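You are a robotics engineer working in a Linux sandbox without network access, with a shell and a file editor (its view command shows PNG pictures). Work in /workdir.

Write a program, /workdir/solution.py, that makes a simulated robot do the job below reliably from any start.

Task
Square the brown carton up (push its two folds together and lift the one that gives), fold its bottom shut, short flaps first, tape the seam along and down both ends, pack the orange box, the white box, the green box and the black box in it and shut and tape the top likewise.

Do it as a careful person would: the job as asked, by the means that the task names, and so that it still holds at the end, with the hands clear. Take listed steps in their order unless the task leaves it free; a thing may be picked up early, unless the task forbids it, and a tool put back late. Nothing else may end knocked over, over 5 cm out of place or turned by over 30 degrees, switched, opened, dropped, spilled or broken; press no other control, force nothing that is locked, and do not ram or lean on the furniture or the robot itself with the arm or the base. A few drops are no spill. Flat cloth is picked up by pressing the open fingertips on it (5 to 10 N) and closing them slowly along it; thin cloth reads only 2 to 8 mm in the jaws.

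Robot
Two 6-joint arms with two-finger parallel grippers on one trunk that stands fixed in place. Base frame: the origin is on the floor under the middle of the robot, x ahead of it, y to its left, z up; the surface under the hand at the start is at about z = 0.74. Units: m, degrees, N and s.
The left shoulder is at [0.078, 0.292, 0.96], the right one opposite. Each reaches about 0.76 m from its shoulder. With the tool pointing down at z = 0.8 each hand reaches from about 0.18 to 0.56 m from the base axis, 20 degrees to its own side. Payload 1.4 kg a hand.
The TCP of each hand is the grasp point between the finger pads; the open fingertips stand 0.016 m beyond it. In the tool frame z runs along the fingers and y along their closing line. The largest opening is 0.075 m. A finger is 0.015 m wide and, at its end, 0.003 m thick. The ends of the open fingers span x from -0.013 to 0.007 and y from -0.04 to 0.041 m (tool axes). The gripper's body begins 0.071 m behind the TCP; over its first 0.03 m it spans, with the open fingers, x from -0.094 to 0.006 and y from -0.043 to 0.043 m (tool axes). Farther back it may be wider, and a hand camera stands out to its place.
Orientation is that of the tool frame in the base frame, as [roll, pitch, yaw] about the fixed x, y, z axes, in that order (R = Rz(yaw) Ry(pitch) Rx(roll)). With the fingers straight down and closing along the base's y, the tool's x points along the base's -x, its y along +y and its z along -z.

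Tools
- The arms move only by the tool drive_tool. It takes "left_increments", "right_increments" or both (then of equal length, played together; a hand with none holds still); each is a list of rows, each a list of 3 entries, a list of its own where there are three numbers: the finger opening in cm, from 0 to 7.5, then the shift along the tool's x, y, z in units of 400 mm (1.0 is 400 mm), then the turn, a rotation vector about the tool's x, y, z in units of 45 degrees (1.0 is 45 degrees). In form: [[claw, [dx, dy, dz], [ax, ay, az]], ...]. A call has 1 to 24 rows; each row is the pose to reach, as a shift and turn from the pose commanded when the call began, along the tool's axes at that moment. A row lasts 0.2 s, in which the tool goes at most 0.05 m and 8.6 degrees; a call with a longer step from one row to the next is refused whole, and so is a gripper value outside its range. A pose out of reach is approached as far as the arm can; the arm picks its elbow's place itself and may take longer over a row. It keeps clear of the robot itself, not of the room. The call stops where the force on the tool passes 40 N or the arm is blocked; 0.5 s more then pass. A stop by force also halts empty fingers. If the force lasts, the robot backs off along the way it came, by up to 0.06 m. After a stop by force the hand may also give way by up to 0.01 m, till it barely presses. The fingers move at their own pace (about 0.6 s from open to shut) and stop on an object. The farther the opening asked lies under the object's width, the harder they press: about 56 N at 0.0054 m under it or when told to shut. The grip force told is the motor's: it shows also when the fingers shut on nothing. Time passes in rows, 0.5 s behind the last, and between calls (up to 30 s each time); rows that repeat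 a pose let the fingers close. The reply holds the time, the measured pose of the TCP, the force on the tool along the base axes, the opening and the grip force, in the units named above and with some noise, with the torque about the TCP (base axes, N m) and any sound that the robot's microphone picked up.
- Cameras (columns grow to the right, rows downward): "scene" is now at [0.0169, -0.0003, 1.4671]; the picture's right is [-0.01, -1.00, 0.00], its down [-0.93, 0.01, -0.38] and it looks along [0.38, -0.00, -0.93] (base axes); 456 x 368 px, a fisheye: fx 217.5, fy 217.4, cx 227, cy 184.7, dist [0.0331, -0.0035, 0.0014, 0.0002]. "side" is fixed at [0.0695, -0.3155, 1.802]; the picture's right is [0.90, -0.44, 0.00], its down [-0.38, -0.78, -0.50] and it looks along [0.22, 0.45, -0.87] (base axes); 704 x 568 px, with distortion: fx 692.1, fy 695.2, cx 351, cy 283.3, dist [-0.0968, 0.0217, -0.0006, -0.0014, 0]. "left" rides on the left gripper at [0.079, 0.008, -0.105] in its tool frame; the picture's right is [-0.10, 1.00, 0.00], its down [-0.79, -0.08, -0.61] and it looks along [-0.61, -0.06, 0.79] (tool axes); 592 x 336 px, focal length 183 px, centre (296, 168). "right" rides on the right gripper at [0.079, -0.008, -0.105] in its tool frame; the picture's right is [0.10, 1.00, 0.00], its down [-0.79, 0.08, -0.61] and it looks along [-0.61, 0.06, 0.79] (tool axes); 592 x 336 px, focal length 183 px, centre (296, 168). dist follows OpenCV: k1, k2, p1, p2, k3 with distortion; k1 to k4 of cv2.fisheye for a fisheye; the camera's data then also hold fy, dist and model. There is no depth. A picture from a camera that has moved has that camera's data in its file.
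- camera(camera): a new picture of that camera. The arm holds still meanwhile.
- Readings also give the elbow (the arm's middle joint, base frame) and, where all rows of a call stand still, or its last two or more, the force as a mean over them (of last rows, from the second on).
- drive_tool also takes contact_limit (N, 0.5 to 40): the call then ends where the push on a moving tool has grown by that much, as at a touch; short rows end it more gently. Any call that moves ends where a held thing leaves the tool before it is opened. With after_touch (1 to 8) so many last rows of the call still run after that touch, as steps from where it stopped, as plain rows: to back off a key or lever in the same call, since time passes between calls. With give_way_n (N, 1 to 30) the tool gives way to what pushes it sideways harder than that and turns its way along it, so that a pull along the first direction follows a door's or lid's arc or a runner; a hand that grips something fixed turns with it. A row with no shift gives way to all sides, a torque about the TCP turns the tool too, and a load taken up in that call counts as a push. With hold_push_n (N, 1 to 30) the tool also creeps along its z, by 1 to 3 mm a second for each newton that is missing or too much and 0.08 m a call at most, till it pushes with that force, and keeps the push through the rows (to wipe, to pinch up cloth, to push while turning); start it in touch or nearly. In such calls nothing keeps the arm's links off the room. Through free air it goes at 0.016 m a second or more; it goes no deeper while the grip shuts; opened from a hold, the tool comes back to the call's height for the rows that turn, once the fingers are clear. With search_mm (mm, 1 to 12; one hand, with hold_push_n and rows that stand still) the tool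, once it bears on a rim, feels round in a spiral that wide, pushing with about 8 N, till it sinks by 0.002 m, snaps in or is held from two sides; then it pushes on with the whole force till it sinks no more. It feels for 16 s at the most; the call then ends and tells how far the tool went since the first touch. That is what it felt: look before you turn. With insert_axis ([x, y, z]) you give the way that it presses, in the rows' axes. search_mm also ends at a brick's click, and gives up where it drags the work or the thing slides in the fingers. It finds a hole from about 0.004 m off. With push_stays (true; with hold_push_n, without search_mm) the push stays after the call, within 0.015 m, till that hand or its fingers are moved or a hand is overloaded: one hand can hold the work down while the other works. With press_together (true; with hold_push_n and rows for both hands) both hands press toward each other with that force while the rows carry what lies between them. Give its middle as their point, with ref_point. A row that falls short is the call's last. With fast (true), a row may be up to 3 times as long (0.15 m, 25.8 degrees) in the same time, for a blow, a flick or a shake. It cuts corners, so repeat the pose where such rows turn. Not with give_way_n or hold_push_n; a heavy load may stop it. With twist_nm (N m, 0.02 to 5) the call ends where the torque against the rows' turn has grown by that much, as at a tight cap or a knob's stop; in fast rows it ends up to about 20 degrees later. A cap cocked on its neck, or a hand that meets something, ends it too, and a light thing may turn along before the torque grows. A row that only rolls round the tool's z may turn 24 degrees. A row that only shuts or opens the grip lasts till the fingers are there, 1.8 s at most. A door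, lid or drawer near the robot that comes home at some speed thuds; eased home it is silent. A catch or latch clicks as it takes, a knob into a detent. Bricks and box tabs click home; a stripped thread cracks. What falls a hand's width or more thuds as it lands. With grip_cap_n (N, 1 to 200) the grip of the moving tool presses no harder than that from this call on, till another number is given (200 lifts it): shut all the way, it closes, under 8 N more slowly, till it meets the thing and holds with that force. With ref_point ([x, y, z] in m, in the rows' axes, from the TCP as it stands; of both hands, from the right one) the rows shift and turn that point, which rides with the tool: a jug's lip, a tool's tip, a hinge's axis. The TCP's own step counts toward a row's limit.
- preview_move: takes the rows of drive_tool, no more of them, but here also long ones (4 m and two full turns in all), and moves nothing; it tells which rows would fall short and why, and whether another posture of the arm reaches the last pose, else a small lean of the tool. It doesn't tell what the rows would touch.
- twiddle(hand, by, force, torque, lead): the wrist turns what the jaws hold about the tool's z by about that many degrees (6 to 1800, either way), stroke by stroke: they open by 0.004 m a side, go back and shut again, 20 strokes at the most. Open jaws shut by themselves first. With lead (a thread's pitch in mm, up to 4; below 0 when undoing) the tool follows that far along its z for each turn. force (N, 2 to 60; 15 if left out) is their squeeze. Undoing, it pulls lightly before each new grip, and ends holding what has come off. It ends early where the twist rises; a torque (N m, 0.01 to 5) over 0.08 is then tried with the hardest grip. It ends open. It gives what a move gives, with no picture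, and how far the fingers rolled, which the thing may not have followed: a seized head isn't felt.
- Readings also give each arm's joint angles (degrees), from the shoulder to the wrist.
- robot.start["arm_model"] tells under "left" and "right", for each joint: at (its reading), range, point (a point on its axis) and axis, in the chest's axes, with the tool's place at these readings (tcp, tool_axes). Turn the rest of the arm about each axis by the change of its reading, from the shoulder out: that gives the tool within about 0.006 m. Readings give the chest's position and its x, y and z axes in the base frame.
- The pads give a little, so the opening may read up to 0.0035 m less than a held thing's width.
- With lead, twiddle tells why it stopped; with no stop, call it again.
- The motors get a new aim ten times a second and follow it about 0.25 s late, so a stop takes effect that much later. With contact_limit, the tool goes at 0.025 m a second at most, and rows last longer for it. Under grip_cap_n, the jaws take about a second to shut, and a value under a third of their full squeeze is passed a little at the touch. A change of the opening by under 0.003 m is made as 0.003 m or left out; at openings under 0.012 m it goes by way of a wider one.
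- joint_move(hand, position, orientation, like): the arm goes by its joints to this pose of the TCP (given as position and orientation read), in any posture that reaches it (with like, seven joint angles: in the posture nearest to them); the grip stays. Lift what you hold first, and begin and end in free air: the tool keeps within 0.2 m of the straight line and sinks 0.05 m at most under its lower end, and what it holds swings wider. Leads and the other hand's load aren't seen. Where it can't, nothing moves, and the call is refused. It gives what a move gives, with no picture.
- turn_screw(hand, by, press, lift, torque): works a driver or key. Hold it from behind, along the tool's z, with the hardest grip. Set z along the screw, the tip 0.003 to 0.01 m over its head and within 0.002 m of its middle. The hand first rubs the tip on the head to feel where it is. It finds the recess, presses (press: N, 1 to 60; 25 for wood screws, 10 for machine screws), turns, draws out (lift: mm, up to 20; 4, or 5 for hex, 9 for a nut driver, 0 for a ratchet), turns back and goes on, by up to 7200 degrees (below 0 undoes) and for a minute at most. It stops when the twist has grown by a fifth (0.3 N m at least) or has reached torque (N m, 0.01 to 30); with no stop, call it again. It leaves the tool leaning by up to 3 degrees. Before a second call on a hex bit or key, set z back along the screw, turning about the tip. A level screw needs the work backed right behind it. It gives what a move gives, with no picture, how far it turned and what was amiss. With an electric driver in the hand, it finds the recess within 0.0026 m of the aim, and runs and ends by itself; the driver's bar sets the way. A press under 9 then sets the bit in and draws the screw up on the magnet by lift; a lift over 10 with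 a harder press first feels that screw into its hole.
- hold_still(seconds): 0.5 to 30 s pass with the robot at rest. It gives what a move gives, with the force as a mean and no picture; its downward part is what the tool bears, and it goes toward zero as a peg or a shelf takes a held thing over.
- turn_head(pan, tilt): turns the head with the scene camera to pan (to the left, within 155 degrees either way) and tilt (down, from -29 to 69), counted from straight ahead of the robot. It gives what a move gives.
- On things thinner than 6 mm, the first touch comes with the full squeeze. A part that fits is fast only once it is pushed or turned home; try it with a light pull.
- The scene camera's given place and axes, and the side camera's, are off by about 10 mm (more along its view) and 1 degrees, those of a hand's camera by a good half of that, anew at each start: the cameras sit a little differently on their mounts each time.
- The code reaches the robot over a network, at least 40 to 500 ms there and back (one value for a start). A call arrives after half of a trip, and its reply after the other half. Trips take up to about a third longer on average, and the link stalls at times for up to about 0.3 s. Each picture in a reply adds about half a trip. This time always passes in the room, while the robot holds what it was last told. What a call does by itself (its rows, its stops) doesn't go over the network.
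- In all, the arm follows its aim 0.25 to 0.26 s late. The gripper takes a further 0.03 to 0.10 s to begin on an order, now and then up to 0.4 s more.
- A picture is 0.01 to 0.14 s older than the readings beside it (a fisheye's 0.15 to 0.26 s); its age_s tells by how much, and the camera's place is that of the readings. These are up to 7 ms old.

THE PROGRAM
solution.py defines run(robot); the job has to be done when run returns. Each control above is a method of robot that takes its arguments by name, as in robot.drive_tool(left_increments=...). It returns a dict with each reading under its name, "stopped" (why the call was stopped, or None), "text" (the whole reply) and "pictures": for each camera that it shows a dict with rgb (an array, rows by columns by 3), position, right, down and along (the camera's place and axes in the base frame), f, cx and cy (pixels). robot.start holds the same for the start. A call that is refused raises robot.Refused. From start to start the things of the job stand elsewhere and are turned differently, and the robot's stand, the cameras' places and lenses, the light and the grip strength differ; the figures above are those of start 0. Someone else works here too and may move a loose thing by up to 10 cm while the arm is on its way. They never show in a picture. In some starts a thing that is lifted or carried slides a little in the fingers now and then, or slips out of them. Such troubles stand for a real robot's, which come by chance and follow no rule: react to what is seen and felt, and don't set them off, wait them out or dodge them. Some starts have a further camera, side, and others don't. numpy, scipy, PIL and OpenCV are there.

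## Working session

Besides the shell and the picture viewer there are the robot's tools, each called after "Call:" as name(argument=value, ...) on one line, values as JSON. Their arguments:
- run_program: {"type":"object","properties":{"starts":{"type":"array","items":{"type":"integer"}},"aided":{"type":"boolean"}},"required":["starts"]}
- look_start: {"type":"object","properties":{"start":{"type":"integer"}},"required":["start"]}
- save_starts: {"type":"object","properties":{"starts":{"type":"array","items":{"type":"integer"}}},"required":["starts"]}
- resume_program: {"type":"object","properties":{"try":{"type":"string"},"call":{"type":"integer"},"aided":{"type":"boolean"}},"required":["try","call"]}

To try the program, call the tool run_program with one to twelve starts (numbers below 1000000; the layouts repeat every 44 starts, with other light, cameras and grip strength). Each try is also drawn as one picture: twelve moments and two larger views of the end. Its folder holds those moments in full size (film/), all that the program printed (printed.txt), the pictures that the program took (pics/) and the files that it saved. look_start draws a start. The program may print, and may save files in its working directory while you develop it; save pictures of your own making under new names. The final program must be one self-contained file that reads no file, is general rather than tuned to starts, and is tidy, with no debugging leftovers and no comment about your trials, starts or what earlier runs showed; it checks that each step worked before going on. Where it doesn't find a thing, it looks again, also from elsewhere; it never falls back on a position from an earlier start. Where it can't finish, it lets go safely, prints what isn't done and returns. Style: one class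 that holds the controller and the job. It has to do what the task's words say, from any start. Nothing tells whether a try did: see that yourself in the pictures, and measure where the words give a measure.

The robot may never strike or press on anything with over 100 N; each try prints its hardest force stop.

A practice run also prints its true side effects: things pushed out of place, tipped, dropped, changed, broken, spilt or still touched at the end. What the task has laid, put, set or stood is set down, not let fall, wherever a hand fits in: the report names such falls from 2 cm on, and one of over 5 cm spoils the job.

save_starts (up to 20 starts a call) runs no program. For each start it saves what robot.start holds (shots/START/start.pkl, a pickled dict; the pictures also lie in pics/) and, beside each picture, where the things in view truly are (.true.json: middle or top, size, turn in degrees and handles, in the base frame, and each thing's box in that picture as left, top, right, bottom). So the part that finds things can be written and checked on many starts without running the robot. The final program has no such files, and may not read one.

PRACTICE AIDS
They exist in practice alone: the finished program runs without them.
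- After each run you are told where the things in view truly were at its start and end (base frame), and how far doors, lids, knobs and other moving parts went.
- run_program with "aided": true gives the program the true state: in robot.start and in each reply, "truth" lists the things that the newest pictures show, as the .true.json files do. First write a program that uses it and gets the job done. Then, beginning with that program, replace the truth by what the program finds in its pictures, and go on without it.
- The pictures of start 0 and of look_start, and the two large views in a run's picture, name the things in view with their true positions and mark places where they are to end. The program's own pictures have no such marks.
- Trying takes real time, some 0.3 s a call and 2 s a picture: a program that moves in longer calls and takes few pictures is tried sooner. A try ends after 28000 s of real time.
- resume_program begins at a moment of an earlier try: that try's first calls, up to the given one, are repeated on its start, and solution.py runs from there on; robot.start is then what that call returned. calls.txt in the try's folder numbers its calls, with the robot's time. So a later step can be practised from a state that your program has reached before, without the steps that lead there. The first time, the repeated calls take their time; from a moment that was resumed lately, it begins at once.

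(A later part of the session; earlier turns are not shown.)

Call:
run_program(starts=[110,96,125,94,112,99,117,102,90,92,93,95], aided=true)

```text
start 110: the program ran to its end; ended at 1170 s after 697 calls; force stops 0; side effects: none; picture: runs/086_start110/film.png
truly, at the start (base frame, m): orange box middle [0.657, -0.191, 0.757], turned 24.0 degrees; brown carton inside top [0.352, -0.016, 0.808], turned -81.0 degrees; white box middle [0.729, 0.012, 0.757], turned -117.0 degrees; green box middle [0.586, -0.07, 0.757], turned -69.0 degrees; black box middle [0.557, 0.133, 0.757], turned -70.0 degrees; brown carton back bottom flap middle [0.333, -0.151, 0.75], turned to 0.0 degrees (shut 90.0, open 0.0); brown carton back wall middle [0.411, -0.139, 0.75], turned to 178.0 degrees (shut 90.0, open 0.0); brown carton front bottom flap middle [0.313, -0.022, 0.742], turned to 0.0 degrees (shut 90.0, open 0.0); brown carton left bottom flap middle [0.313, 0.008, 0.748], turned to 0.0 degrees (shut 90.0, open 0.0); brown carton left wall middle [0.387, 0.019, 0.748], turned to 2.0 degrees (shut 90.0, open 0.0); brown carton back top flap middle [0.489, -0.127, 0.75], turned to 0.0 degrees (shut 90.0, open 0.0); brown carton front top flap middle [0.469, 0.001, 0.742], turned to 0.0 degrees (shut 90.0, open 0.0); brown carton left top flap middle [0.461, 0.031, 0.748], turned to 0.0 degrees (shut 90.0, open 0.0); red tape gun middle [0.521, 0.285, 0.769], turned 11.0 degrees
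truly, at the end (base frame, m): brown carton middle [0.354, -0.015, 0.787], turned 16.0 degrees; orange box middle [0.314, -0.106, 0.764], turned 108.0 degrees; white box middle [0.381, -0.087, 0.76], turned -74.0 degrees; green box middle [0.311, -0.107, 0.798], turned 108.0 degrees; black box middle [0.371, -0.089, 0.794], turned 106.0 degrees; roll hub middle [0.39, 0.455, 0.756], turned -90.0 degrees; clamp disc middle [0.4, 0.595, 0.747], turned -90.0 degrees; guard film roll middle [0.39, 0.735, 0.755], turned -90.0 degrees; white guide roller middle [0.505, 0.435, 0.762], turned -90.0 degrees
truly, parts that move: brown carton back bottom flap turns from 90 (shut) to 0 (open) degrees: 0 at the start, -20.9 to 90.6 on the way, 90 at the end; brown carton back wall turns from 90 (shut) to 0 (open) degrees: 178 at the start, 45 to 178 on the way, 92.5 at the end; brown carton front bottom flap turns from 90 (shut) to 0 (open) degrees: 0 at the start, -1 to 90.6 on the way, 90 at the end; brown carton left bottom flap turns from 90 (shut) to 0 (open) degrees: 0 at the start, 0 to 166.2 on the way, 89.7 at the end; brown carton left wall turns from 90 (shut) to 0 (open) degrees: 2 at the start, 2 to 135 on the way, 87.5 at the end; brown carton back top flap turns from 90 (shut) to 0 (open) degrees: 0 at the start, -0.5 to 90.4 on the way, 90.2 at the end; brown carton front top flap turns from 90 (shut) to 0 (open) degrees: 0 at the start, -0.1 to 90.8 on the way, 90.2 at the end; brown carton left top flap turns from 90 (shut) to 0 (open) degrees: 0 at the start, 0 to 104.2 on the way, 89.8 at the end

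start 96: the program ran to its end; ended at 1101 s after 626 calls; force stops 0; side effects: none; picture: runs/086_start96/film.png
truly, at the start (base frame, m): orange box middle [0.659, -0.111, 0.757], turned -6.0 degrees; brown carton inside top [0.384, 0.034, 0.808], turned -85.0 degrees; white box middle [0.591, -0.019, 0.757], turned -79.0 degrees; green box middle [0.614, 0.122, 0.757], turned -162.0 degrees; black box middle [0.722, 0.006, 0.757], turned -77.0 degrees; brown carton back bottom flap middle [0.356, -0.099, 0.75], turned to 0.0 degrees (shut 90.0, open 0.0); brown carton back wall middle [0.435, -0.092, 0.75], turned to 178.0 degrees (shut 90.0, open 0.0); brown carton front bottom flap middle [0.345, 0.031, 0.742], turned to 0.0 degrees (shut 90.0, open 0.0); brown carton left bottom flap middle [0.346, 0.061, 0.748], turned to 0.0 degrees (shut 90.0, open 0.0); brown carton back top flap middle [0.513, -0.085, 0.75], turned to 0.0 degrees (shut 90.0, open 0.0); brown carton left wall middle [0.421, 0.068, 0.748], turned to 2.0 degrees (shut 90.0, open 0.0); brown carton front top flap middle [0.502, 0.044, 0.742], turned to 0.0 degrees (shut 90.0, open 0.0); brown carton left top flap middle [0.495, 0.074, 0.748], turned to 0.0 degrees (shut 90.0, open 0.0); red tape gun middle [0.482, 0.339, 0.769], turned 12.0 degrees; blue case middle [0.65, -0.322, 0.761], turned -90.0 degrees
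truly, at the end (base frame, m): brown carton middle [0.346, 0.016, 0.787], turned 22.0 degrees; orange box middle [0.323, -0.08, 0.764], turned 113.0 degrees; brown carton inside top [0.371, -0.046, 0.748], turned 22.0 degrees; white box middle [0.385, -0.057, 0.76], turned 113.0 degrees; green box middle [0.313, -0.087, 0.798], turned -66.0 degrees; black box middle [0.374, -0.058, 0.794], turned -68.0 degrees; roll hub middle [0.39, 0.505, 0.756], turned -90.0 degrees; clamp disc middle [0.4, 0.645, 0.747], turned -90.0 degrees; white guide roller middle [0.505, 0.485, 0.762], turned -90.0 degrees; guard film roll middle [0.39, 0.785, 0.755], turned -90.0 degrees; red tape gun middle [0.489, 0.341, 0.769], turned 13.0 degrees
truly, parts that move: brown carton back bottom flap turns from 90 (shut) to 0 (open) degrees: 0 at the start, -20.9 to 90.5 on the way, 90 at the end; brown carton back wall turns from 90 (shut) to 0 (open) degrees: 178 at the start, 45 to 178 on the way, 91.8 at the end; brown carton front bottom flap turns from 90 (shut) to 0 (open) degrees: 0 at the start, 0 to 90.7 on the way, 90 at the end; brown carton left bottom flap turns from 90 (shut) to 0 (open) degrees: 0 at the start, 0 to 165.4 on the way, 89.7 at the end; brown carton back top flap turns from 90 (shut) to 0 (open) degrees: 0 at the start, -0.6 to 90.4 on the way, 90.3 at the end; brown carton left wall turns from 90 (shut) to 0 (open) degrees: 2 at the start, 2 to 135 on the way, 88.2 at the end; brown carton front top flap turns from 90 (shut) to 0 (open) degrees: 0 at the start, -1.4 to 91 on the way, 90.2 at the end; brown carton left top flap turns from 90 (shut) to 0 (open) degrees: 0 at the start, 0 to 104.6 on the way, 89.9 at the end

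start 125: the program ran to its end; ended at 1538 s after 956 calls; force stops 3, the hardest at 43 N; side effects: none; picture: runs/086_start125/film.png
truly, at the start (base frame, m): brown carton middle [0.385, -0.056, 0.742], turned -92.0 degrees; orange box middle [0.578, -0.168, 0.757], turned 67.0 degrees; brown carton inside top [0.345, -0.055, 0.808], turned -92.0 degrees; white box middle [0.7, -0.255, 0.757], turned 118.0 degrees; green box middle [0.665, 0.08, 0.757], turned -89.0 degrees; black box middle [0.588, -0.019, 0.757], turned -104.0 degrees; clamp disc middle [0.35, 0.545, 0.747], turned -90.0 degrees; roll hub middle [0.34, 0.405, 0.756], turned -90.0 degrees; white guide roller middle [0.455, 0.385, 0.762], turned -90.0 degrees; black guide roller middle [0.52, 0.385, 0.762], turned -90.0 degrees; guard film roll middle [0.34, 0.685, 0.755], turned -90.0 degrees; brake washer middle [0.455, 0.705, 0.744], turned -90.0 degrees; red end cap middle [0.59, 0.385, 0.747], turned 90.0 degrees; red tape gun middle [0.458, 0.231, 0.769], turned 1.0 degrees; large thumb nut middle [0.525, 0.705, 0.747], turned 90.0 degrees; brown carton right bottom flap middle [0.306, -0.214, 0.744], turned to -0.0 degrees (shut 90.0, open 0.0)
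truly, at the end (base frame, m): brown carton middle [0.334, -0.025, 0.742], turned 19.0 degrees; orange box middle [0.367, -0.269, 0.757], turned 109.0 degrees; brown carton inside top [0.347, -0.063, 0.808], turned 19.0 degrees; white box middle [0.347, -0.049, 0.779], turned -1.0 degrees; green box middle [0.281, -0.065, 0.779], turned 179.0 degrees; black box middle [0.33, -0.019, 0.779], turned -1.0 degrees; clamp disc middle [0.35, 0.545, 0.747], turned -90.0 degrees; roll hub middle [0.34, 0.405, 0.756], turned -90.0 degrees; guard film roll middle [0.34, 0.685, 0.755], turned -90.0 degrees; white guide roller middle [0.455, 0.385, 0.762], turned -90.0 degrees; brake washer middle [0.455, 0.705, 0.744], turned -90.0 degrees
truly, parts that move: brown carton right bottom flap turns from 90 (shut) to 0 (open) degrees: -0 at the start, -0 to 164.3 on the way, 92.4 at the end; brown carton back bottom flap turns from 90 (shut) to 0 (open) degrees: 0 at the start, -19.3 to 90.6 on the way, 89.9 at the end; brown carton left wall turns from 90 (shut) to 0 (open) degrees: 2 at the start, 2 to 135.1 on the way, 88.7 at the end; brown carton left top flap turns from 90 (shut) to 0 (open) degrees: 0 at the start, 0 to 114.3 on the way, 44.6 at the end; brown carton front top flap turns from 90 (shut) to 0 (open) degrees: 0 at the start, -5.6 to 7.4 on the way, -0 at the end; brown carton left bottom flap turns from 90 (shut) to 0 (open) degrees: 0 at the start, 0 to 169.2 on the way, 89.7 at the end; brown carton front bottom flap turns from 90 (shut) to 0 (open) degrees: 0 at the start, -1.5 to 90.7 on the way, 89.9 at the end; brown carton back wall turns from 90 (shut) to 0 (open) degrees: 178 at the start, 45 to 178 on the way, 91.3 at the end

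start 94: the program ran to its end; ended at 1357 s after 656 calls; force stops 0; side effects: none; picture: runs/086_start94/film.png
truly, at the start (base frame, m): orange box middle [0.648, -0.093, 0.757], turned 161.0 degrees; brown carton inside top [0.329, 0.143, 0.808], turned -68.0 degrees; white box middle [0.659, 0.013, 0.757], turned 88.0 degrees; green box middle [0.566, 0.236, 0.757], turned 38.0 degrees; black box middle [0.661, 0.229, 0.757], turned 68.0 degrees; brown carton left wall middle [0.354, 0.186, 0.748], turned to 2.0 degrees (shut 90.0, open 0.0); brown carton left bottom flap middle [0.285, 0.158, 0.748], turned to 0.0 degrees (shut 90.0, open 0.0); brown carton left top flap middle [0.424, 0.214, 0.748], turned to 0.0 degrees (shut 90.0, open 0.0); brown carton front bottom flap middle [0.292, 0.129, 0.742], turned to 0.0 degrees (shut 90.0, open 0.0); brown carton front top flap middle [0.439, 0.187, 0.742], turned to 0.0 degrees (shut 90.0, open 0.0); red tape gun middle [0.447, 0.386, 0.769], turned 4.0 degrees; brown carton back wall middle [0.413, 0.037, 0.75], turned to 178.0 degrees (shut 90.0, open 0.0); brown carton back bottom flap middle [0.34, 0.008, 0.75], turned to 0.0 degrees (shut 90.0, open 0.0); brown carton back top flap middle [0.486, 0.066, 0.75], turned to 0.0 degrees (shut 90.0, open 0.0); brown carton right wall middle [0.424, 0.009, 0.744], turned to 2.0 degrees (shut 90.0, open 0.0); brown carton right bottom flap middle [0.354, -0.018, 0.744], turned to -0.0 degrees (shut 90.0, open 0.0)
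truly, at the end (base frame, m): brown carton middle [0.352, 0.017, 0.787], turned 27.0 degrees; orange box middle [0.332, -0.08, 0.764], turned -67.0 degrees; brown carton inside top [0.383, -0.042, 0.748], turned 27.0 degrees; white box middle [0.396, -0.05, 0.76], turned 117.0 degrees; green box middle [0.331, -0.088, 0.798], turned 120.0 degrees; black box middle [0.385, -0.052, 0.794], turned 116.0 degrees; roll hub middle [0.34, 0.555, 0.756], turned -90.0 degrees; clamp disc middle [0.35, 0.695, 0.747], turned -90.0 degrees; white guide roller middle [0.455, 0.535, 0.762], turned -90.0 degrees; red tape gun middle [0.45, 0.387, 0.769], turned 7.0 degrees; black guide roller middle [0.52, 0.535, 0.762], turned -90.0 degrees; guard film roll middle [0.34, 0.835, 0.755], turned -90.0 degrees
truly, parts that move: brown carton left wall turns from 90 (shut) to 0 (open) degrees: 2 at the start, 2 to 135 on the way, 87.3 at the end; brown carton left bottom flap turns from 90 (shut) to 0 (open) degrees: 0 at the start, 0 to 166.5 on the way, 89.7 at the end; brown carton left top flap turns from 90 (shut) to 0 (open) degrees: 0 at the start, 0 to 104.4 on the way, 89.7 at the end; brown carton front bottom flap turns from 90 (shut) to 0 (open) degrees: 0 at the start, -1.3 to 90.6 on the way, 90 at the end; brown carton front top flap turns from 90 (shut) to 0 (open) degrees: 0 at the start, 0 to 90.8 on the way, 90.1 at the end; brown carton back wall turns from 90 (shut) to 0 (open) degrees: 178 at the start, 45 to 178 on the way, 92.7 at the end; brown carton back bottom flap turns from 90 (shut) to 0 (open) degrees: 0 at the start, -29 to 90.6 on the way, 90 at the end; brown carton back top flap turns from 90 (shut) to 0 (open) degrees: 0 at the start, -0.5 to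 90.4 on the way, 88.8 at the end

start 112: the program ran to its end; ended at 1237 s after 645 calls; force stops 0; side effects: none; picture: runs/086_start112/film.png
truly, at the start (base frame, m): orange box middle [0.626, -0.074, 0.757], turned -42.0 degrees; brown carton inside top [0.339, 0.105, 0.808], turned -93.0 degrees; white box middle [0.566, 0.025, 0.757], turned 27.0 degrees; green box middle [0.561, 0.131, 0.757], turned -73.0 degrees; black box middle [0.578, 0.241, 0.757], turned -85.0 degrees; brown carton left bottom flap middle [0.306, 0.136, 0.748], turned to 0.0 degrees (shut 90.0, open 0.0); brown carton left wall middle [0.38, 0.133, 0.748], turned to 2.0 degrees (shut 90.0, open 0.0); brown carton front bottom flap middle [0.3, 0.106, 0.742], turned to 0.0 degrees (shut 90.0, open 0.0); brown carton left top flap middle [0.455, 0.129, 0.748], turned to 0.0 degrees (shut 90.0, open 0.0); red tape gun middle [0.437, 0.377, 0.769], turned 3.0 degrees; blue case middle [0.55, -0.272, 0.761], turned -90.0 degrees; brown carton front top flap middle [0.458, 0.099, 0.742], turned to 0.0 degrees (shut 90.0, open 0.0); brown carton back bottom flap middle [0.294, -0.023, 0.75], turned to 0.0 degrees (shut 90.0, open 0.0); brown carton back wall middle [0.373, -0.027, 0.75], turned to 178.0 degrees (shut 90.0, open 0.0); brown carton right bottom flap middle [0.297, -0.054, 0.744], turned to -0.0 degrees (shut 90.0, open 0.0); brown carton back top flap middle [0.452, -0.031, 0.75], turned to 0.0 degrees (shut 90.0, open 0.0)
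truly, at the end (base frame, m): brown carton middle [0.345, 0.01, 0.787], turned 26.0 degrees; orange box middle [0.323, -0.084, 0.764], turned 115.0 degrees; brown carton inside top [0.374, -0.05, 0.748], turned 26.0 degrees; white box middle [0.386, -0.057, 0.76], turned 115.0 degrees; green box middle [0.316, -0.084, 0.798], turned 117.0 degrees; black box middle [0.374, -0.058, 0.794], turned 115.0 degrees; roll hub middle [0.29, 0.555, 0.756], turned -90.0 degrees; white guide roller middle [0.405, 0.535, 0.762], turned -90.0 degrees; clamp disc middle [0.3, 0.695, 0.747], turned -90.0 degrees; black guide roller middle [0.47, 0.535, 0.762], turned -90.0 degrees; red tape gun middle [0.44, 0.373, 0.769], turned 3.0 degrees; guard film roll middle [0.29, 0.835, 0.755], turned -90.0 degrees
truly, parts that move: brown carton left bottom flap turns from 90 (shut) to 0 (open) degrees: 0 at the start, 0 to 166.9 on the way, 89.7 at the end; brown carton left wall turns from 90 (shut) to 0 (open) degrees: 2 at the start, 2 to 135 on the way, 87.5 at the end; brown carton front bottom flap turns from 90 (shut) to 0 (open) degrees: 0 at the start, 0 to 90.7 on the way, 90 at the end; brown carton left top flap turns from 90 (shut) to 0 (open) degrees: 0 at the start, 0 to 104.4 on the way, 89.8 at the end; brown carton front top flap turns from 90 (shut) to 0 (open) degrees: 0 at the start, -0.2 to 90.9 on the way, 90.1 at the end; brown carton back bottom flap turns from 90 (shut) to 0 (open) degrees: 0 at the start, -25.6 to 90.6 on the way, 90 at the end; brown carton back wall turns from 90 (shut) to 0 (open) degrees: 178 at the start, 45 to 178 on the way, 92.5 at the end; brown carton right bottom flap turns from 90 (shut) to 0 (open) degrees: -0 at the start, -0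 to 164.6 on the way, 93.7 at the end

start 99: the program ran to its end; ended at 1753 s after 713 calls; force stops 0; side effects: none; picture: runs/086_start99/film.png
truly, at the start (base frame, m): orange box middle [0.459, -0.178, 0.757], turned 24.0 degrees; brown carton inside top [0.301, 0.087, 0.808], turned -111.0 degrees; white box middle [0.514, -0.019, 0.757], turned -131.0 degrees; green box middle [0.605, -0.01, 0.757], turned 93.0 degrees; black box middle [0.501, 0.097, 0.757], turned -108.0 degrees; brown carton back top flap middle [0.365, -0.077, 0.75], turned to 0.0 degrees (shut 90.0, open 0.0); brown carton back wall middle [0.291, -0.049, 0.75], turned to 178.0 degrees (shut 90.0, open 0.0); brown carton left bottom flap middle [0.278, 0.127, 0.748], turned to 0.0 degrees (shut 90.0, open 0.0); brown carton left wall middle [0.348, 0.101, 0.748], turned to 2.0 degrees (shut 90.0, open 0.0); brown carton front bottom flap middle [0.264, 0.101, 0.742], turned to 0.0 degrees (shut 90.0, open 0.0); brown carton back bottom flap middle [0.218, -0.021, 0.75], turned to 0.0 degrees (shut 90.0, open 0.0); brown carton left top flap middle [0.419, 0.074, 0.748], turned to 0.0 degrees (shut 90.0, open 0.0); brown carton front top flap middle [0.411, 0.044, 0.742], turned to 0.0 degrees (shut 90.0, open 0.0); blue case middle [0.55, -0.372, 0.761], turned -90.0 degrees; red tape gun middle [0.493, 0.282, 0.769], turned 6.0 degrees; white guide roller middle [0.405, 0.435, 0.762], turned -90.0 degrees
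truly, at the end (base frame, m): brown carton middle [0.338, 0.072, 0.742], turned -111.0 degrees; orange box middle [0.459, -0.178, 0.757], turned 24.0 degrees; brown carton inside top [0.301, 0.087, 0.808], turned -111.0 degrees; white box middle [0.362, -0.343, 0.757], turned -180.0 degrees; green box middle [0.605, -0.01, 0.757], turned 93.0 degrees; black box middle [0.501, 0.097, 0.757], turned -108.0 degrees; roll hub middle [0.29, 0.455, 0.756], turned -90.0 degrees; clamp disc middle [0.3, 0.595, 0.747], turned -90.0 degrees; guard film roll middle [0.29, 0.735, 0.755], turned -90.0 degrees; white guide roller middle [0.405, 0.435, 0.762], turned -90.0 degrees; black guide roller middle [0.47, 0.435, 0.762], turned -90.0 degrees; brake washer middle [0.405, 0.755, 0.744], turned -90.0 degrees
truly, parts that move: brown carton back top flap turns from 90 (shut) to 0 (open) degrees: 0 at the start, 0 to 0 on the way, 0 at the end; brown carton back wall turns from 90 (shut) to 0 (open) degrees: 178 at the start, 178 to 178 on the way, 178 at the end; brown carton left bottom flap turns from 90 (shut) to 0 (open) degrees: 0 at the start, 0 to 0 on the way, 0 at the end; brown carton left wall turns from 90 (shut) to 0 (open) degrees: 2 at the start, 2 to 2 on the way, 2 at the end; brown carton front bottom flap turns from 90 (shut) to 0 (open) degrees: 0 at the start, 0 to 0 on the way, 0 at the end; brown carton back bottom flap turns from 90 (shut) to 0 (open) degrees: 0 at the start, 0 to 0 on the way, 0 at the end; brown carton left top flap turns from 90 (shut) to 0 (open) degrees: 0 at the start, 0 to 0 on the way, 0 at the end; brown carton front top flap turns from 90 (shut) to 0 (open) degrees: 0 at the start, 0 to 0 on the way, 0 at the end

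start 117: the program ran to its end; ended at 1164 s after 672 calls; force stops 1, the hardest at 42 N; side effects: none; picture: runs/086_start117/film.png
truly, at the start (base frame, m): orange box middle [0.623, -0.148, 0.757], turned 96.0 degrees; brown carton inside top [0.407, 0.116, 0.808], turned -69.0 degrees; white box middle [0.522, -0.157, 0.757], turned -122.0 degrees; green box middle [0.699, 0.01, 0.757], turned 171.0 degrees; black box middle [0.721, 0.099, 0.757], turned -102.0 degrees; brown carton left bottom flap middle [0.363, 0.132, 0.748], turned to 0.0 degrees (shut 90.0, open 0.0); brown carton front bottom flap middle [0.37, 0.102, 0.742], turned to 0.0 degrees (shut 90.0, open 0.0); brown carton left wall middle [0.433, 0.158, 0.748], turned to 2.0 degrees (shut 90.0, open 0.0); brown carton back bottom flap middle [0.416, -0.019, 0.75], turned to 0.0 degrees (shut 90.0, open 0.0); brown carton left top flap middle [0.503, 0.185, 0.748], turned to 0.0 degrees (shut 90.0, open 0.0); brown carton front top flap middle [0.518, 0.158, 0.742], turned to 0.0 degrees (shut 90.0, open 0.0); brown carton back wall middle [0.49, 0.009, 0.75], turned to 178.0 degrees (shut 90.0, open 0.0); brown carton right bottom flap middle [0.431, -0.046, 0.744], turned to -0.0 degrees (shut 90.0, open 0.0); red tape gun middle [0.489, 0.333, 0.769], turned 6.0 degrees; brown carton back top flap middle [0.564, 0.036, 0.75], turned to 0.0 degrees (shut 90.0, open 0.0)
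truly, at the end (base frame, m): brown carton middle [0.356, 0.02, 0.787], turned 26.0 degrees; orange box middle [0.327, -0.077, 0.764], turned -65.0 degrees; brown carton inside top [0.386, -0.039, 0.748], turned 26.0 degrees; white box middle [0.393, -0.049, 0.76], turned -65.0 degrees; green box middle [0.323, -0.075, 0.798], turned -65.0 degrees; black box middle [0.382, -0.05, 0.794], turned 116.0 degrees; roll hub middle [0.39, 0.505, 0.756], turned -90.0 degrees; clamp disc middle [0.4, 0.645, 0.747], turned -90.0 degrees; white guide roller middle [0.505, 0.485, 0.762], turned -90.0 degrees; guard film roll middle [0.39, 0.785, 0.755], turned -90.0 degrees
truly, parts that move: brown carton left bottom flap turns from 90 (shut) to 0 (open) degrees: 0 at the start, 0 to 166.1 on the way, 89.7 at the end; brown carton front bottom flap turns from 90 (shut) to 0 (open) degrees: 0 at the start, -5.7 to 90.9 on the way, 90 at the end; brown carton left wall turns from 90 (shut) to 0 (open) degrees: 2 at the start, 2 to 135 on the way, 91.2 at the end; brown carton back bottom flap turns from 90 (shut) to 0 (open) degrees: 0 at the start, -28.8 to 90.7 on the way, 90 at the end; brown carton left top flap turns from 90 (shut) to 0 (open) degrees: 0 at the start, 0 to 104.6 on the way, 89.9 at the end; brown carton front top flap turns from 90 (shut) to 0 (open) degrees: 0 at the start, -0.3 to 90.8 on the way, 90.2 at the end; brown carton back wall turns from 90 (shut) to 0 (open) degrees: 178 at the start, 45 to 178 on the way, 88.8 at the end; brown carton right bottom flap turns from 90 (shut) to 0 (open) degrees: -0 at the start, -0 to 164.4 on the way, 93.3 at the end

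start 102: the program ran to its end; ended at 1294 s after 715 calls; force stops 0; side effects: none; picture: runs/086_start102/film.png
truly, at the start (base frame, m): orange box middle [0.603, -0.18, 0.757], turned -1.0 degrees; brown carton inside top [0.433, 0.102, 0.808], turned -83.0 degrees; white box middle [0.718, 0.158, 0.757], turned 74.0 degrees; green box middle [0.68, -0.028, 0.757], turned 61.0 degrees; black box middle [0.628, 0.15, 0.757], turned -88.0 degrees; brown carton left bottom flap middle [0.394, 0.128, 0.748], turned to 0.0 degrees (shut 90.0, open 0.0); brown carton front bottom flap middle [0.394, 0.097, 0.742], turned to 0.0 degrees (shut 90.0, open 0.0); brown carton left wall middle [0.469, 0.137, 0.748], turned to 2.0 degrees (shut 90.0, open 0.0); brown carton left top flap middle [0.543, 0.146, 0.748], turned to 0.0 degrees (shut 90.0, open 0.0); brown carton front top flap middle [0.551, 0.116, 0.742], turned to 0.0 degrees (shut 90.0, open 0.0); brown carton back bottom flap middle [0.41, -0.032, 0.75], turned to 0.0 degrees (shut 90.0, open 0.0); red tape gun middle [0.528, 0.328, 0.769], turned 8.0 degrees; brown carton back wall middle [0.488, -0.022, 0.75], turned to 178.0 degrees (shut 90.0, open 0.0); brown carton right bottom flap middle [0.417, -0.061, 0.744], turned to -0.0 degrees (shut 90.0, open 0.0); brown carton right wall middle [0.492, -0.052, 0.744], turned to 2.0 degrees (shut 90.0, open 0.0); brown carton back top flap middle [0.566, -0.013, 0.75], turned to 0.0 degrees (shut 90.0, open 0.0)
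truly, at the end (base frame, m): brown carton middle [0.344, 0.01, 0.787], turned 24.0 degrees; orange box middle [0.315, -0.084, 0.764], turned 112.0 degrees; brown carton inside top [0.371, -0.051, 0.748], turned 24.0 degrees; white box middle [0.384, -0.06, 0.76], turned -66.0 degrees; green box middle [0.313, -0.087, 0.798], turned 116.0 degrees; black box middle [0.372, -0.06, 0.794], turned -66.0 degrees; roll hub middle [0.39, 0.505, 0.756], turned -90.0 degrees; clamp disc middle [0.4, 0.645, 0.747], turned -90.0 degrees; white guide roller middle [0.505, 0.485, 0.762], turned -90.0 degrees; guard film roll middle [0.39, 0.785, 0.755], turned -90.0 degrees
truly, parts that move: brown carton left bottom flap turns from 90 (shut) to 0 (open) degrees: 0 at the start, 0 to 166.2 on the way, 89.7 at the end; brown carton front bottom flap turns from 90 (shut) to 0 (open) degrees: 0 at the start, 0 to 90.7 on the way, 90 at the end; brown carton left wall turns from 90 (shut) to 0 (open) degrees: 2 at the start, 2 to 135 on the way, 87.4 at the end; brown carton left top flap turns from 90 (shut) to 0 (open) degrees: 0 at the start, 0 to 104.2 on the way, 89.9 at the end; brown carton front top flap turns from 90 (shut) to 0 (open) degrees: 0 at the start, 0 to 90.8 on the way, 90.2 at the end; brown carton back bottom flap turns from 90 (shut) to 0 (open) degrees: 0 at the start, -23.5 to 90.6 on the way, 90 at the end; brown carton back wall turns from 90 (shut) to 0 (open) degrees: 178 at the start, 45 to 178 on the way, 92.6 at the end; brown carton right bottom flap turns from 90 (shut) to 0 (open) degrees: -0 at the start, -0 to 164.5 on the way, 93.7 at the end

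start 90: the program ran to its end; ended at 1351 s after 757 calls; force stops 0; side effects: none; picture: runs/086_start90/film.png
truly, at the start (base frame, m): orange box middle [0.466, -0.05, 0.757], turned 125.0 degrees; brown carton inside top [0.274, 0.194, 0.808], turned -83.0 degrees; white box middle [0.593, 0.025, 0.757], turned -21.0 degrees; green box middle [0.513, 0.125, 0.757], turned -16.0 degrees; black box middle [0.572, 0.213, 0.757], turned -100.0 degrees; brown carton left wall middle [0.31, 0.229, 0.748], turned to 2.0 degrees (shut 90.0, open 0.0); brown carton left top flap middle [0.384, 0.238, 0.748], turned to 0.0 degrees (shut 90.0, open 0.0); brown carton left bottom flap middle [0.235, 0.22, 0.748], turned to 0.0 degrees (shut 90.0, open 0.0); brown carton front top flap middle [0.392, 0.209, 0.742], turned to 0.0 degrees (shut 90.0, open 0.0); brown carton front bottom flap middle [0.235, 0.189, 0.742], turned to 0.0 degrees (shut 90.0, open 0.0); brown carton back wall middle [0.329, 0.07, 0.75], turned to 178.0 degrees (shut 90.0, open 0.0); brown carton back top flap middle [0.408, 0.08, 0.75], turned to 0.0 degrees (shut 90.0, open 0.0); brown carton back bottom flap middle [0.251, 0.06, 0.75], turned to 0.0 degrees (shut 90.0, open 0.0); brown carton right wall middle [0.333, 0.04, 0.744], turned to 2.0 degrees (shut 90.0, open 0.0); red tape gun middle [0.391, 0.434, 0.769], turned 12.0 degrees; brown carton right top flap middle [0.408, 0.049, 0.744], turned to -0.0 degrees (shut 90.0, open 0.0)
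truly, at the end (base frame, m): brown carton middle [0.358, 0.024, 0.787], turned 25.0 degrees; orange box middle [0.333, -0.069, 0.764], turned -68.0 degrees; brown carton inside top [0.386, -0.036, 0.748], turned 25.0 degrees; white box middle [0.398, -0.042, 0.76], turned 115.0 degrees; green box middle [0.328, -0.075, 0.798], turned 116.0 degrees; black box middle [0.387, -0.046, 0.794], turned -65.0 degrees; roll hub middle [0.29, 0.605, 0.756], turned -90.0 degrees; white guide roller middle [0.405, 0.585, 0.762], turned -90.0 degrees; red tape gun middle [0.398, 0.433, 0.769], turned 10.0 degrees; clamp disc middle [0.3, 0.745, 0.747], turned -90.0 degrees; black guide roller middle [0.47, 0.585, 0.762], turned -90.0 degrees
truly, parts that move: brown carton left wall turns from 90 (shut) to 0 (open) degrees: 2 at the start, 2 to 135.1 on the way, 88.3 at the end; brown carton left top flap turns from 90 (shut) to 0 (open) degrees: 0 at the start, 0 to 104.4 on the way, 89.9 at the end; brown carton left bottom flap turns from 90 (shut) to 0 (open) degrees: 0 at the start, 0 to 167 on the way, 89.6 at the end; brown carton front top flap turns from 90 (shut) to 0 (open) degrees: 0 at the start, 0 to 91 on the way, 90.2 at the end; brown carton front bottom flap turns from 90 (shut) to 0 (open) degrees: 0 at the start, 0 to 90.7 on the way, 90 at the end; brown carton back wall turns from 90 (shut) to 0 (open) degrees: 178 at the start, 45 to 178 on the way, 91.7 at the end; brown carton back top flap turns from 90 (shut) to 0 (open) degrees: 0 at the start, -0.9 to 90.4 on the way, 89 at the end; brown carton back bottom flap turns from 90 (shut) to 0 (open) degrees: 0 at the start, -29.1 to 90.6 on the way, 90 at the end

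start 92: the program ran to its end; ended at 1239 s after 706 calls; force stops 0; side effects: none; picture: runs/086_start92/film.png
truly, at the start (base frame, m): orange box middle [0.459, -0.033, 0.757], turned -56.0 degrees; brown carton inside top [0.257, 0.195, 0.808], turned -78.0 degrees; white box middle [0.563, -0.037, 0.757], turned 119.0 degrees; green box middle [0.549, 0.167, 0.757], turned 134.0 degrees; black box middle [0.57, 0.298, 0.757], turned 37.0 degrees; brown carton left top flap middle [0.363, 0.249, 0.748], turned to 0.0 degrees (shut 90.0, open 0.0); brown carton left wall middle [0.29, 0.233, 0.748], turned to 2.0 degrees (shut 90.0, open 0.0); brown carton front top flap middle [0.373, 0.22, 0.742], turned to 0.0 degrees (shut 90.0, open 0.0); red tape gun middle [0.329, 0.432, 0.769], turned 6.0 degrees; brown carton left bottom flap middle [0.216, 0.218, 0.748], turned to 0.0 degrees (shut 90.0, open 0.0); brown carton front bottom flap middle [0.219, 0.187, 0.742], turned to 0.0 degrees (shut 90.0, open 0.0); brown carton back top flap middle [0.4, 0.093, 0.75], turned to 0.0 degrees (shut 90.0, open 0.0); brown carton back wall middle [0.323, 0.077, 0.75], turned to 178.0 degrees (shut 90.0, open 0.0); brown carton back bottom flap middle [0.246, 0.06, 0.75], turned to 0.0 degrees (shut 90.0, open 0.0); brown carton right top flap middle [0.403, 0.063, 0.744], turned to -0.0 degrees (shut 90.0, open 0.0); brown carton right wall middle [0.329, 0.047, 0.744], turned to 2.0 degrees (shut 90.0, open 0.0)
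truly, at the end (base frame, m): brown carton middle [0.356, 0.019, 0.787], turned 22.0 degrees; orange box middle [0.327, -0.071, 0.764], turned 112.0 degrees; brown carton inside top [0.38, -0.043, 0.748], turned 22.0 degrees; white box middle [0.39, -0.047, 0.76], turned -69.0 degrees; green box middle [0.321, -0.074, 0.798], turned -67.0 degrees; black box middle [0.38, -0.051, 0.794], turned 111.0 degrees; roll hub middle [0.24, 0.605, 0.756], turned -90.0 degrees; red tape gun middle [0.328, 0.428, 0.769], turned 5.0 degrees; white guide roller middle [0.355, 0.585, 0.762], turned -90.0 degrees; clamp disc middle [0.25, 0.745, 0.747], turned -90.0 degrees; black guide roller middle [0.42, 0.585, 0.762], turned -90.0 degrees; red end cap middle [0.49, 0.585, 0.747], turned 90.0 degrees
truly, parts that move: brown carton left top flap turns from 90 (shut) to 0 (open) degrees: 0 at the start, 0 to 104.1 on the way, 89.8 at the end; brown carton left wall turns from 90 (shut) to 0 (open) degrees: 2 at the start, 2 to 135.1 on the way, 87.4 at the end; brown carton front top flap turns from 90 (shut) to 0 (open) degrees: 0 at the start, -0.1 to 90.8 on the way, 90.1 at the end; brown carton left bottom flap turns from 90 (shut) to 0 (open) degrees: 0 at the start, 0 to 166.7 on the way, 89.6 at the end; brown carton front bottom flap turns from 90 (shut) to 0 (open) degrees: 0 at the start, 0 to 90.7 on the way, 90 at the end; brown carton back top flap turns from 90 (shut) to 0 (open) degrees: 0 at the start, -1 to 89 on the way, 88.9 at the end; brown carton back wall turns from 90 (shut) to 0 (open) degrees: 178 at the start, 45 to 178 on the way, 92.6 at the end; brown carton back bottom flap turns from 90 (shut) to 0 (open) degrees: 0 at the start, -22.6 to 90.6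 on the way, 90 at the end

start 93: the program ran to its end; ended at 1151 s after 655 calls; force stops 0; side effects: none; picture: runs/086_start93/film.png
truly, at the start (base frame, m): orange box middle [0.668, -0.043, 0.757], turned 109.0 degrees; brown carton inside top [0.326, 0.1, 0.808], turned -74.0 degrees; white box middle [0.57, -0.054, 0.757], turned -52.0 degrees; green box middle [0.508, -0.161, 0.757], turned 179.0 degrees; black box middle [0.672, 0.17, 0.757], turned -83.0 degrees; brown carton left bottom flap middle [0.283, 0.119, 0.748], turned to 0.0 degrees (shut 90.0, open 0.0); brown carton left wall middle [0.356, 0.139, 0.748], turned to 2.0 degrees (shut 90.0, open 0.0); brown carton front bottom flap middle [0.288, 0.089, 0.742], turned to 0.0 degrees (shut 90.0, open 0.0); brown carton left top flap middle [0.428, 0.159, 0.748], turned to 0.0 degrees (shut 90.0, open 0.0); brown carton front top flap middle [0.44, 0.131, 0.742], turned to 0.0 degrees (shut 90.0, open 0.0); brown carton back bottom flap middle [0.323, -0.036, 0.75], turned to 0.0 degrees (shut 90.0, open 0.0); brown carton back wall middle [0.399, -0.015, 0.75], turned to 178.0 degrees (shut 90.0, open 0.0); brown carton right bottom flap middle [0.335, -0.064, 0.744], turned to -0.0 degrees (shut 90.0, open 0.0); brown carton back top flap middle [0.475, 0.006, 0.75], turned to 0.0 degrees (shut 90.0, open 0.0); brown carton right wall middle [0.407, -0.044, 0.744], turned to 2.0 degrees (shut 90.0, open 0.0); red tape gun middle [0.488, 0.337, 0.769], turned 10.0 degrees
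truly, at the end (base frame, m): brown carton middle [0.35, 0.014, 0.787], turned 23.0 degrees; orange box middle [0.324, -0.08, 0.764], turned 115.0 degrees; brown carton inside top [0.376, -0.048, 0.748], turned 23.0 degrees; white box middle [0.388, -0.054, 0.76], turned 112.0 degrees; green box middle [0.316, -0.078, 0.798], turned -65.0 degrees; black box middle [0.376, -0.056, 0.794], turned 112.0 degrees; roll hub middle [0.34, 0.505, 0.756], turned -90.0 degrees; clamp disc middle [0.35, 0.645, 0.747], turned -90.0 degrees; white guide roller middle [0.455, 0.485, 0.762], turned -90.0 degrees; guard film roll middle [0.34, 0.785, 0.755], turned -90.0 degrees; black guide roller middle [0.52, 0.485, 0.762], turned -90.0 degrees
truly, parts that move: brown carton left bottom flap turns from 90 (shut) to 0 (open) degrees: 0 at the start, 0 to 166.2 on the way, 89.7 at the end; brown carton left wall turns from 90 (shut) to 0 (open) degrees: 2 at the start, 2 to 135 on the way, 87.1 at the end; brown carton front bottom flap turns from 90 (shut) to 0 (open) degrees: 0 at the start, -1.5 to 90.6 on the way, 90 at the end; brown carton left top flap turns from 90 (shut) to 0 (open) degrees: 0 at the start, 0 to 104.5 on the way, 89.9 at the end; brown carton front top flap turns from 90 (shut) to 0 (open) degrees: 0 at the start, -1 to 90.8 on the way, 90.2 at the end; brown carton back bottom flap turns from 90 (shut) to 0 (open) degrees: 0 at the start, -22 to 90.5 on the way, 90 at the end; brown carton back wall turns from 90 (shut) to 0 (open) degrees: 178 at the start, 45 to 178 on the way, 92.9 at the end; brown carton right bottom flap turns from 90 (shut) to 0 (open) degrees: -0 at the start, -0 to 164.5 on the way, 92.3 at the end

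start 95: the program ran to its end; ended at 1376 s after 695 calls; force stops 0; side effects: none; picture: runs/086_start95/film.png
truly, at the start (base frame, m): orange box middle [0.46, -0.146, 0.757], turned 40.0 degrees; brown carton inside top [0.266, 0.125, 0.808], turned -79.0 degrees; white box middle [0.483, 0.053, 0.757], turned 96.0 degrees; green box middle [0.581, -0.073, 0.757], turned -107.0 degrees; black box middle [0.477, 0.146, 0.757], turned -95.0 degrees; brown carton left top flap middle [0.373, 0.177, 0.748], turned to 0.0 degrees (shut 90.0, open 0.0); brown carton left wall middle [0.299, 0.163, 0.748], turned to 2.0 degrees (shut 90.0, open 0.0); brown carton front top flap middle [0.382, 0.148, 0.742], turned to 0.0 degrees (shut 90.0, open 0.0); brown carton left bottom flap middle [0.225, 0.148, 0.748], turned to 0.0 degrees (shut 90.0, open 0.0); red tape gun middle [0.428, 0.339, 0.769], turned 6.0 degrees; brown carton front bottom flap middle [0.227, 0.118, 0.742], turned to 0.0 degrees (shut 90.0, open 0.0); brown carton back bottom flap middle [0.252, -0.009, 0.75], turned to 0.0 degrees (shut 90.0, open 0.0); brown carton back wall middle [0.329, 0.005, 0.75], turned to 178.0 degrees (shut 90.0, open 0.0); brown carton back top flap middle [0.407, 0.02, 0.75], turned to 0.0 degrees (shut 90.0, open 0.0); white guide roller middle [0.355, 0.485, 0.762], turned -90.0 degrees; black guide roller middle [0.42, 0.485, 0.762], turned -90.0 degrees
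truly, at the end (base frame, m): brown carton middle [0.351, 0.014, 0.787], turned 22.0 degrees; orange box middle [0.323, -0.08, 0.764], turned 113.0 degrees; brown carton inside top [0.376, -0.048, 0.748], turned 22.0 degrees; white box middle [0.387, -0.053, 0.76], turned 112.0 degrees; green box middle [0.316, -0.081, 0.798], turned -66.0 degrees; black box middle [0.376, -0.057, 0.794], turned -68.0 degrees; roll hub middle [0.24, 0.505, 0.756], turned -90.0 degrees; white guide roller middle [0.355, 0.485, 0.762], turned -90.0 degrees; clamp disc middle [0.25, 0.645, 0.747], turned -90.0 degrees; black guide roller middle [0.42, 0.485, 0.762], turned -90.0 degrees; guard film roll middle [0.24, 0.785, 0.755], turned -90.0 degrees; red tape gun middle [0.428, 0.338, 0.769], turned 7.0 degrees; red end cap middle [0.49, 0.485, 0.747], turned 90.0 degrees; brake washer middle [0.355, 0.805, 0.744], turned -90.0 degrees
truly, parts that move: brown carton left top flap turns from 90 (shut) to 0 (open) degrees: 0 at the start, 0 to 104.4 on the way, 89.7 at the end; brown carton left wall turns from 90 (shut) to 0 (open) degrees: 2 at the start, 2 to 135.1 on the way, 88.1 at the end; brown carton front top flap turns from 90 (shut) to 0 (open) degrees: 0 at the start, -1.3 to 91 on the way, 90.1 at the end; brown carton left bottom flap turns from 90 (shut) to 0 (open) degrees: 0 at the start, 0 to 167.6 on the way, 89.7 at the end; brown carton front bottom flap turns from 90 (shut) to 0 (open) degrees: 0 at the start, 0 to 90.7 on the way, 90 at the end; brown carton back bottom flap turns from 90 (shut) to 0 (open) degrees: 0 at the start, -27.8 to 90.7 on the way, 90 at the end; brown carton back wall turns from 90 (shut) to 0 (open) degrees: 178 at the start, 45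 to 178 on the way, 91.9 at the end; brown carton back top flap turns from 90 (shut) to 0 (open) degrees: 0 at the start, -0.6 to 90 on the way, 88.4 at the end
```

```bash
cd /workdir; for s in 110 96 125 94 112 99 117 102 90 92 93 95; do echo "--- $s"; grep -a -i "fail\|stopped\|out of reach\|heard\|Traceback\|joint limit\|The carton is" runs/086_start$s/log.txt | cut -c1-200 | head -14; done
```

```text
--- 110
The carton is packed, and shut and taped at both ends.
--- 96
The carton is packed, and shut and taped at both ends.
--- 125
#99 STOPPED stopped in row 1 (right hand): the held thing left the tool; the commanded pose is now the measured one
#396 STOPPED stopped in row 23 (right hand): the force on the tool changed by as much as was asked; the commanded pose now 
#425 STOPPED stopped in row 7 (right hand): the held thing left the tool; the commanded pose is now the measured one
#425 FAILED orange | stopped in row 7 (right hand): the held thing left the tool; the commanded pose is now the | play<play<move<stow_box<stow_box<load_box<pack_box
#615 STOPPED stopped in row 3 (left hand): the force on the tool passed its limit at 42 N (the readings are from after the 
#615 FAILED top | stopped in row 3 (left hand): the force on the tool passed its limit at 42 N (the readings | play<play<move<follow<push_short_flaps<push_short_flaps<fold_top
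#639 STOPPED stopped in row 3 (left hand): the force on the tool passed its limit at 43 N (the readings are from after the 
#639 FAILED top | stopped in row 3 (left hand): the force on the tool passed its limit at 43 N (the readings | play<play<move<follow<push_short_flaps<push_short_flaps<fold_top
#661 STOPPED stopped in row 3 (left hand): the force on the tool passed its limit at 42 N (the readings are from after the 
#661 FAILED top | stopped in row 3 (left hand): the force on the tool passed its limit at 42 N (the readings | play<play<move<follow<push_short_flaps<push_short_flaps<fold_top
#788 FAILED tape2 | the roller is caught at the far end | finish_tape<tape_seam
#824 FAILED tape2 | the standing carton was not found | seek<seek_carton<find_carton<place_carton<tape_seam
#852 FAILED tape2 | the standing carton was not found | seek<seek_carton<find_carton<place_carton<tape_seam
#883 FAILED tape2 | the carton is not where it was | confirm_carton<pinch<slide_carton<place_carton<tape_seam
--- 94
The carton is packed, and shut and taped at both ends.
--- 112
#378 STOPPED stopped in row 12 (left hand): the force on the tool changed by as much as was asked; the commanded pose now l
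The carton is packed, and shut and taped at both ends.
--- 99
#149 FAILED lined | the boxes could not be lined up | line_boxes_up
#259 FAILED lined | the boxes could not be lined up | line_boxes_up
#369 FAILED lined | the boxes could not be lined up | line_boxes_up
#479 FAILED lined | the boxes could not be lined up | line_boxes_up
#589 FAILED lined | the boxes could not be lined up | line_boxes_up
#699 FAILED lined | the boxes could not be lined up | line_boxes_up
Stopped, as the boxes could not be lined up. Not done: lined, squared, stood, bottom, tape1, over, orange, white, green, black, top, tape2, home.
--- 117
#220 STOPPED stopped in row 20 (right hand): the force on the tool passed its limit at 42 N (the readings are from after th
#220 FAILED bottom | stopped in row 20 (right hand): the force on the tool passed its limit at 42 N (the readin | play<play<move<follow<push_short_flaps<push_short_flaps<fold_short_flaps<fold_bottom
The carton is packed, and shut and taped at both ends.
--- 102
#387 STOPPED stopped in row 11 (left hand): the force on the tool changed by as much as was asked; the commanded pose now l
#434 STOPPED stopped in row 17 (right hand): the held thing left the tool; the commanded pose is now the measured one
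#434 FAILED white | stopped in row 17 (right hand): the held thing left the tool; the commanded pose is now th | play<play<move<stow_box<stow_box<load_box<pack_box
#461 STOPPED stopped in row 9 (right hand): the held thing left the tool; the commanded pose is now the measured one
!! joint limit right -2.2 [ 34.  45.  66.  90.  75. -82.] move<stow_box<stow_box
The carton is packed, and shut and taped at both ends.
--- 90
#613 FAILED tape2 | the tape does not cover the seam and both ends | inspect_tape<tape_seam
The carton is packed, and shut and taped at both ends.
--- 92
#332 STOPPED stopped in row 7 (left hand): the held thing left the tool; the commanded pose is now the measured one
#332 FAILED tape1 | stopped in row 7 (left hand): the held thing left the tool; the commanded pose is now the  | play<play<move<carry_gun<put_gun_down<tape_seam
#421 STOPPED stopped in row 14 (right hand): the held thing left the tool; the commanded pose is now the measured one
#421 FAILED white | stopped in row 14 (right hand): the held thing left the tool; the commanded pose is now th | play<play<move<stow_box<stow_box<load_box<pack_box
The carton is packed, and shut and taped at both ends.
--- 93
#386 STOPPED stopped in row 11 (left hand): the force on the tool changed by as much as was asked; the commanded pose now l
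The carton is packed, and shut and taped at both ends.
--- 95
#48 STOPPED stopped in row 3 (right hand): the held thing left the tool; the commanded pose is now the measured one
#457 STOPPED stopped in row 14 (right hand): the held thing left the tool; the commanded pose is now the measured one
#457 FAILED black | stopped in row 14 (right hand): the held thing left the tool; the commanded pose is now th | play<play<move<stow_box<stow_box<load_box<pack_box
#501 STOPPED stopped in row 13 (right hand): the held thing left the tool; the commanded pose is now the measured one
#501 FAILED black | stopped in row 13 (right hand): the held thing left the tool; the commanded pose is now th | play<play<move<stow_box<stow_box<load_box<pack_box
The carton is packed, and shut and taped at both ends.
```

```bash
cd /workdir; head -50 runs/086_start99/log.txt | cut -c1-200
```

```text
   carton [  0.305   0.011 -20.665   0.005] 0.92 
   carton [  0.305   0.011 -20.702   0.   ] 0.93 
   calib [2243 2097]
== MARK calibrated call 35 t=75
   carton [  0.313   0.014 -21.024  -0.097] 0.96 
   see orange scene [ 55. 471.  86.] 1.00 
== MARK stock call 39 t=75
   unseen orange scene
   see orange scene [-165.  627.  -27.] 1.00 
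   pick white right [24.     0.    -0.005  0.014] 0.0462 True
   see orange scene [-163.  622.  -51.] 1.00 
   unseen orange left
   pick orange left [0.    0.    0.    0.014] 0.0661 False
   see orange scene [-166.  616.  -29.] 1.00 
   unseen orange left
   pick orange left [0.    0.    0.    0.014] 0.0661 False
   see orange scene [-166.  616.  -28.] 1.00 
   unseen orange left
   pick orange left [0.    0.    0.    0.014] 0.0661 False
   see orange scene [-186.  625.  -73.] 1.00 
   unseen orange left
   pick orange left [0.    0.    0.    0.014] 0.0661 False
   see orange scene [-186.  626.  -72.] 1.00 
   unseen orange left
   pick orange left [0.    0.    0.    0.014] 0.0661 False
   see orange scene [-167.  616.  -26.] 1.00 
   unseen orange left
   pick orange left [0.    0.    0.    0.014] 0.0661 False
   see orange scene [-186.  626.  -74.] 1.00 
   unseen orange left
   pick orange left [0.    0.    0.    0.014] 0.0661 False
   see orange scene [-185.  625.  -75.] 1.00 
   unseen orange left
   pick orange left [0.    0.    0.    0.014] 0.0661 False
   see orange scene [-185.  626.  -73.] 1.00 
   unseen orange left
   pick orange left [0.    0.    0.    0.014] 0.0661 False
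   see orange scene [-185.  625.  -75.] 1.00 
   unseen orange left
   pick orange left [0.    0.    0.    0.014] 0.0661 False
   see orange scene [-186.  626.  -72.] 1.00 
   unseen orange left
   pick orange left [0.    0.    0.    0.014] 0.0661 False
   see orange scene [-186.  626.  -76.] 1.00 
   unseen orange left
   pick orange left [0.    0.    0.    0.014] 0.0661 False
   see orange scene [-185.  625.  -76.] 1.00 
   unseen orange left
   pick orange left [0.    0.    0.    0.014] 0.0661 False
   see orange scene [-185.  625.  -75.] 1.00 
```

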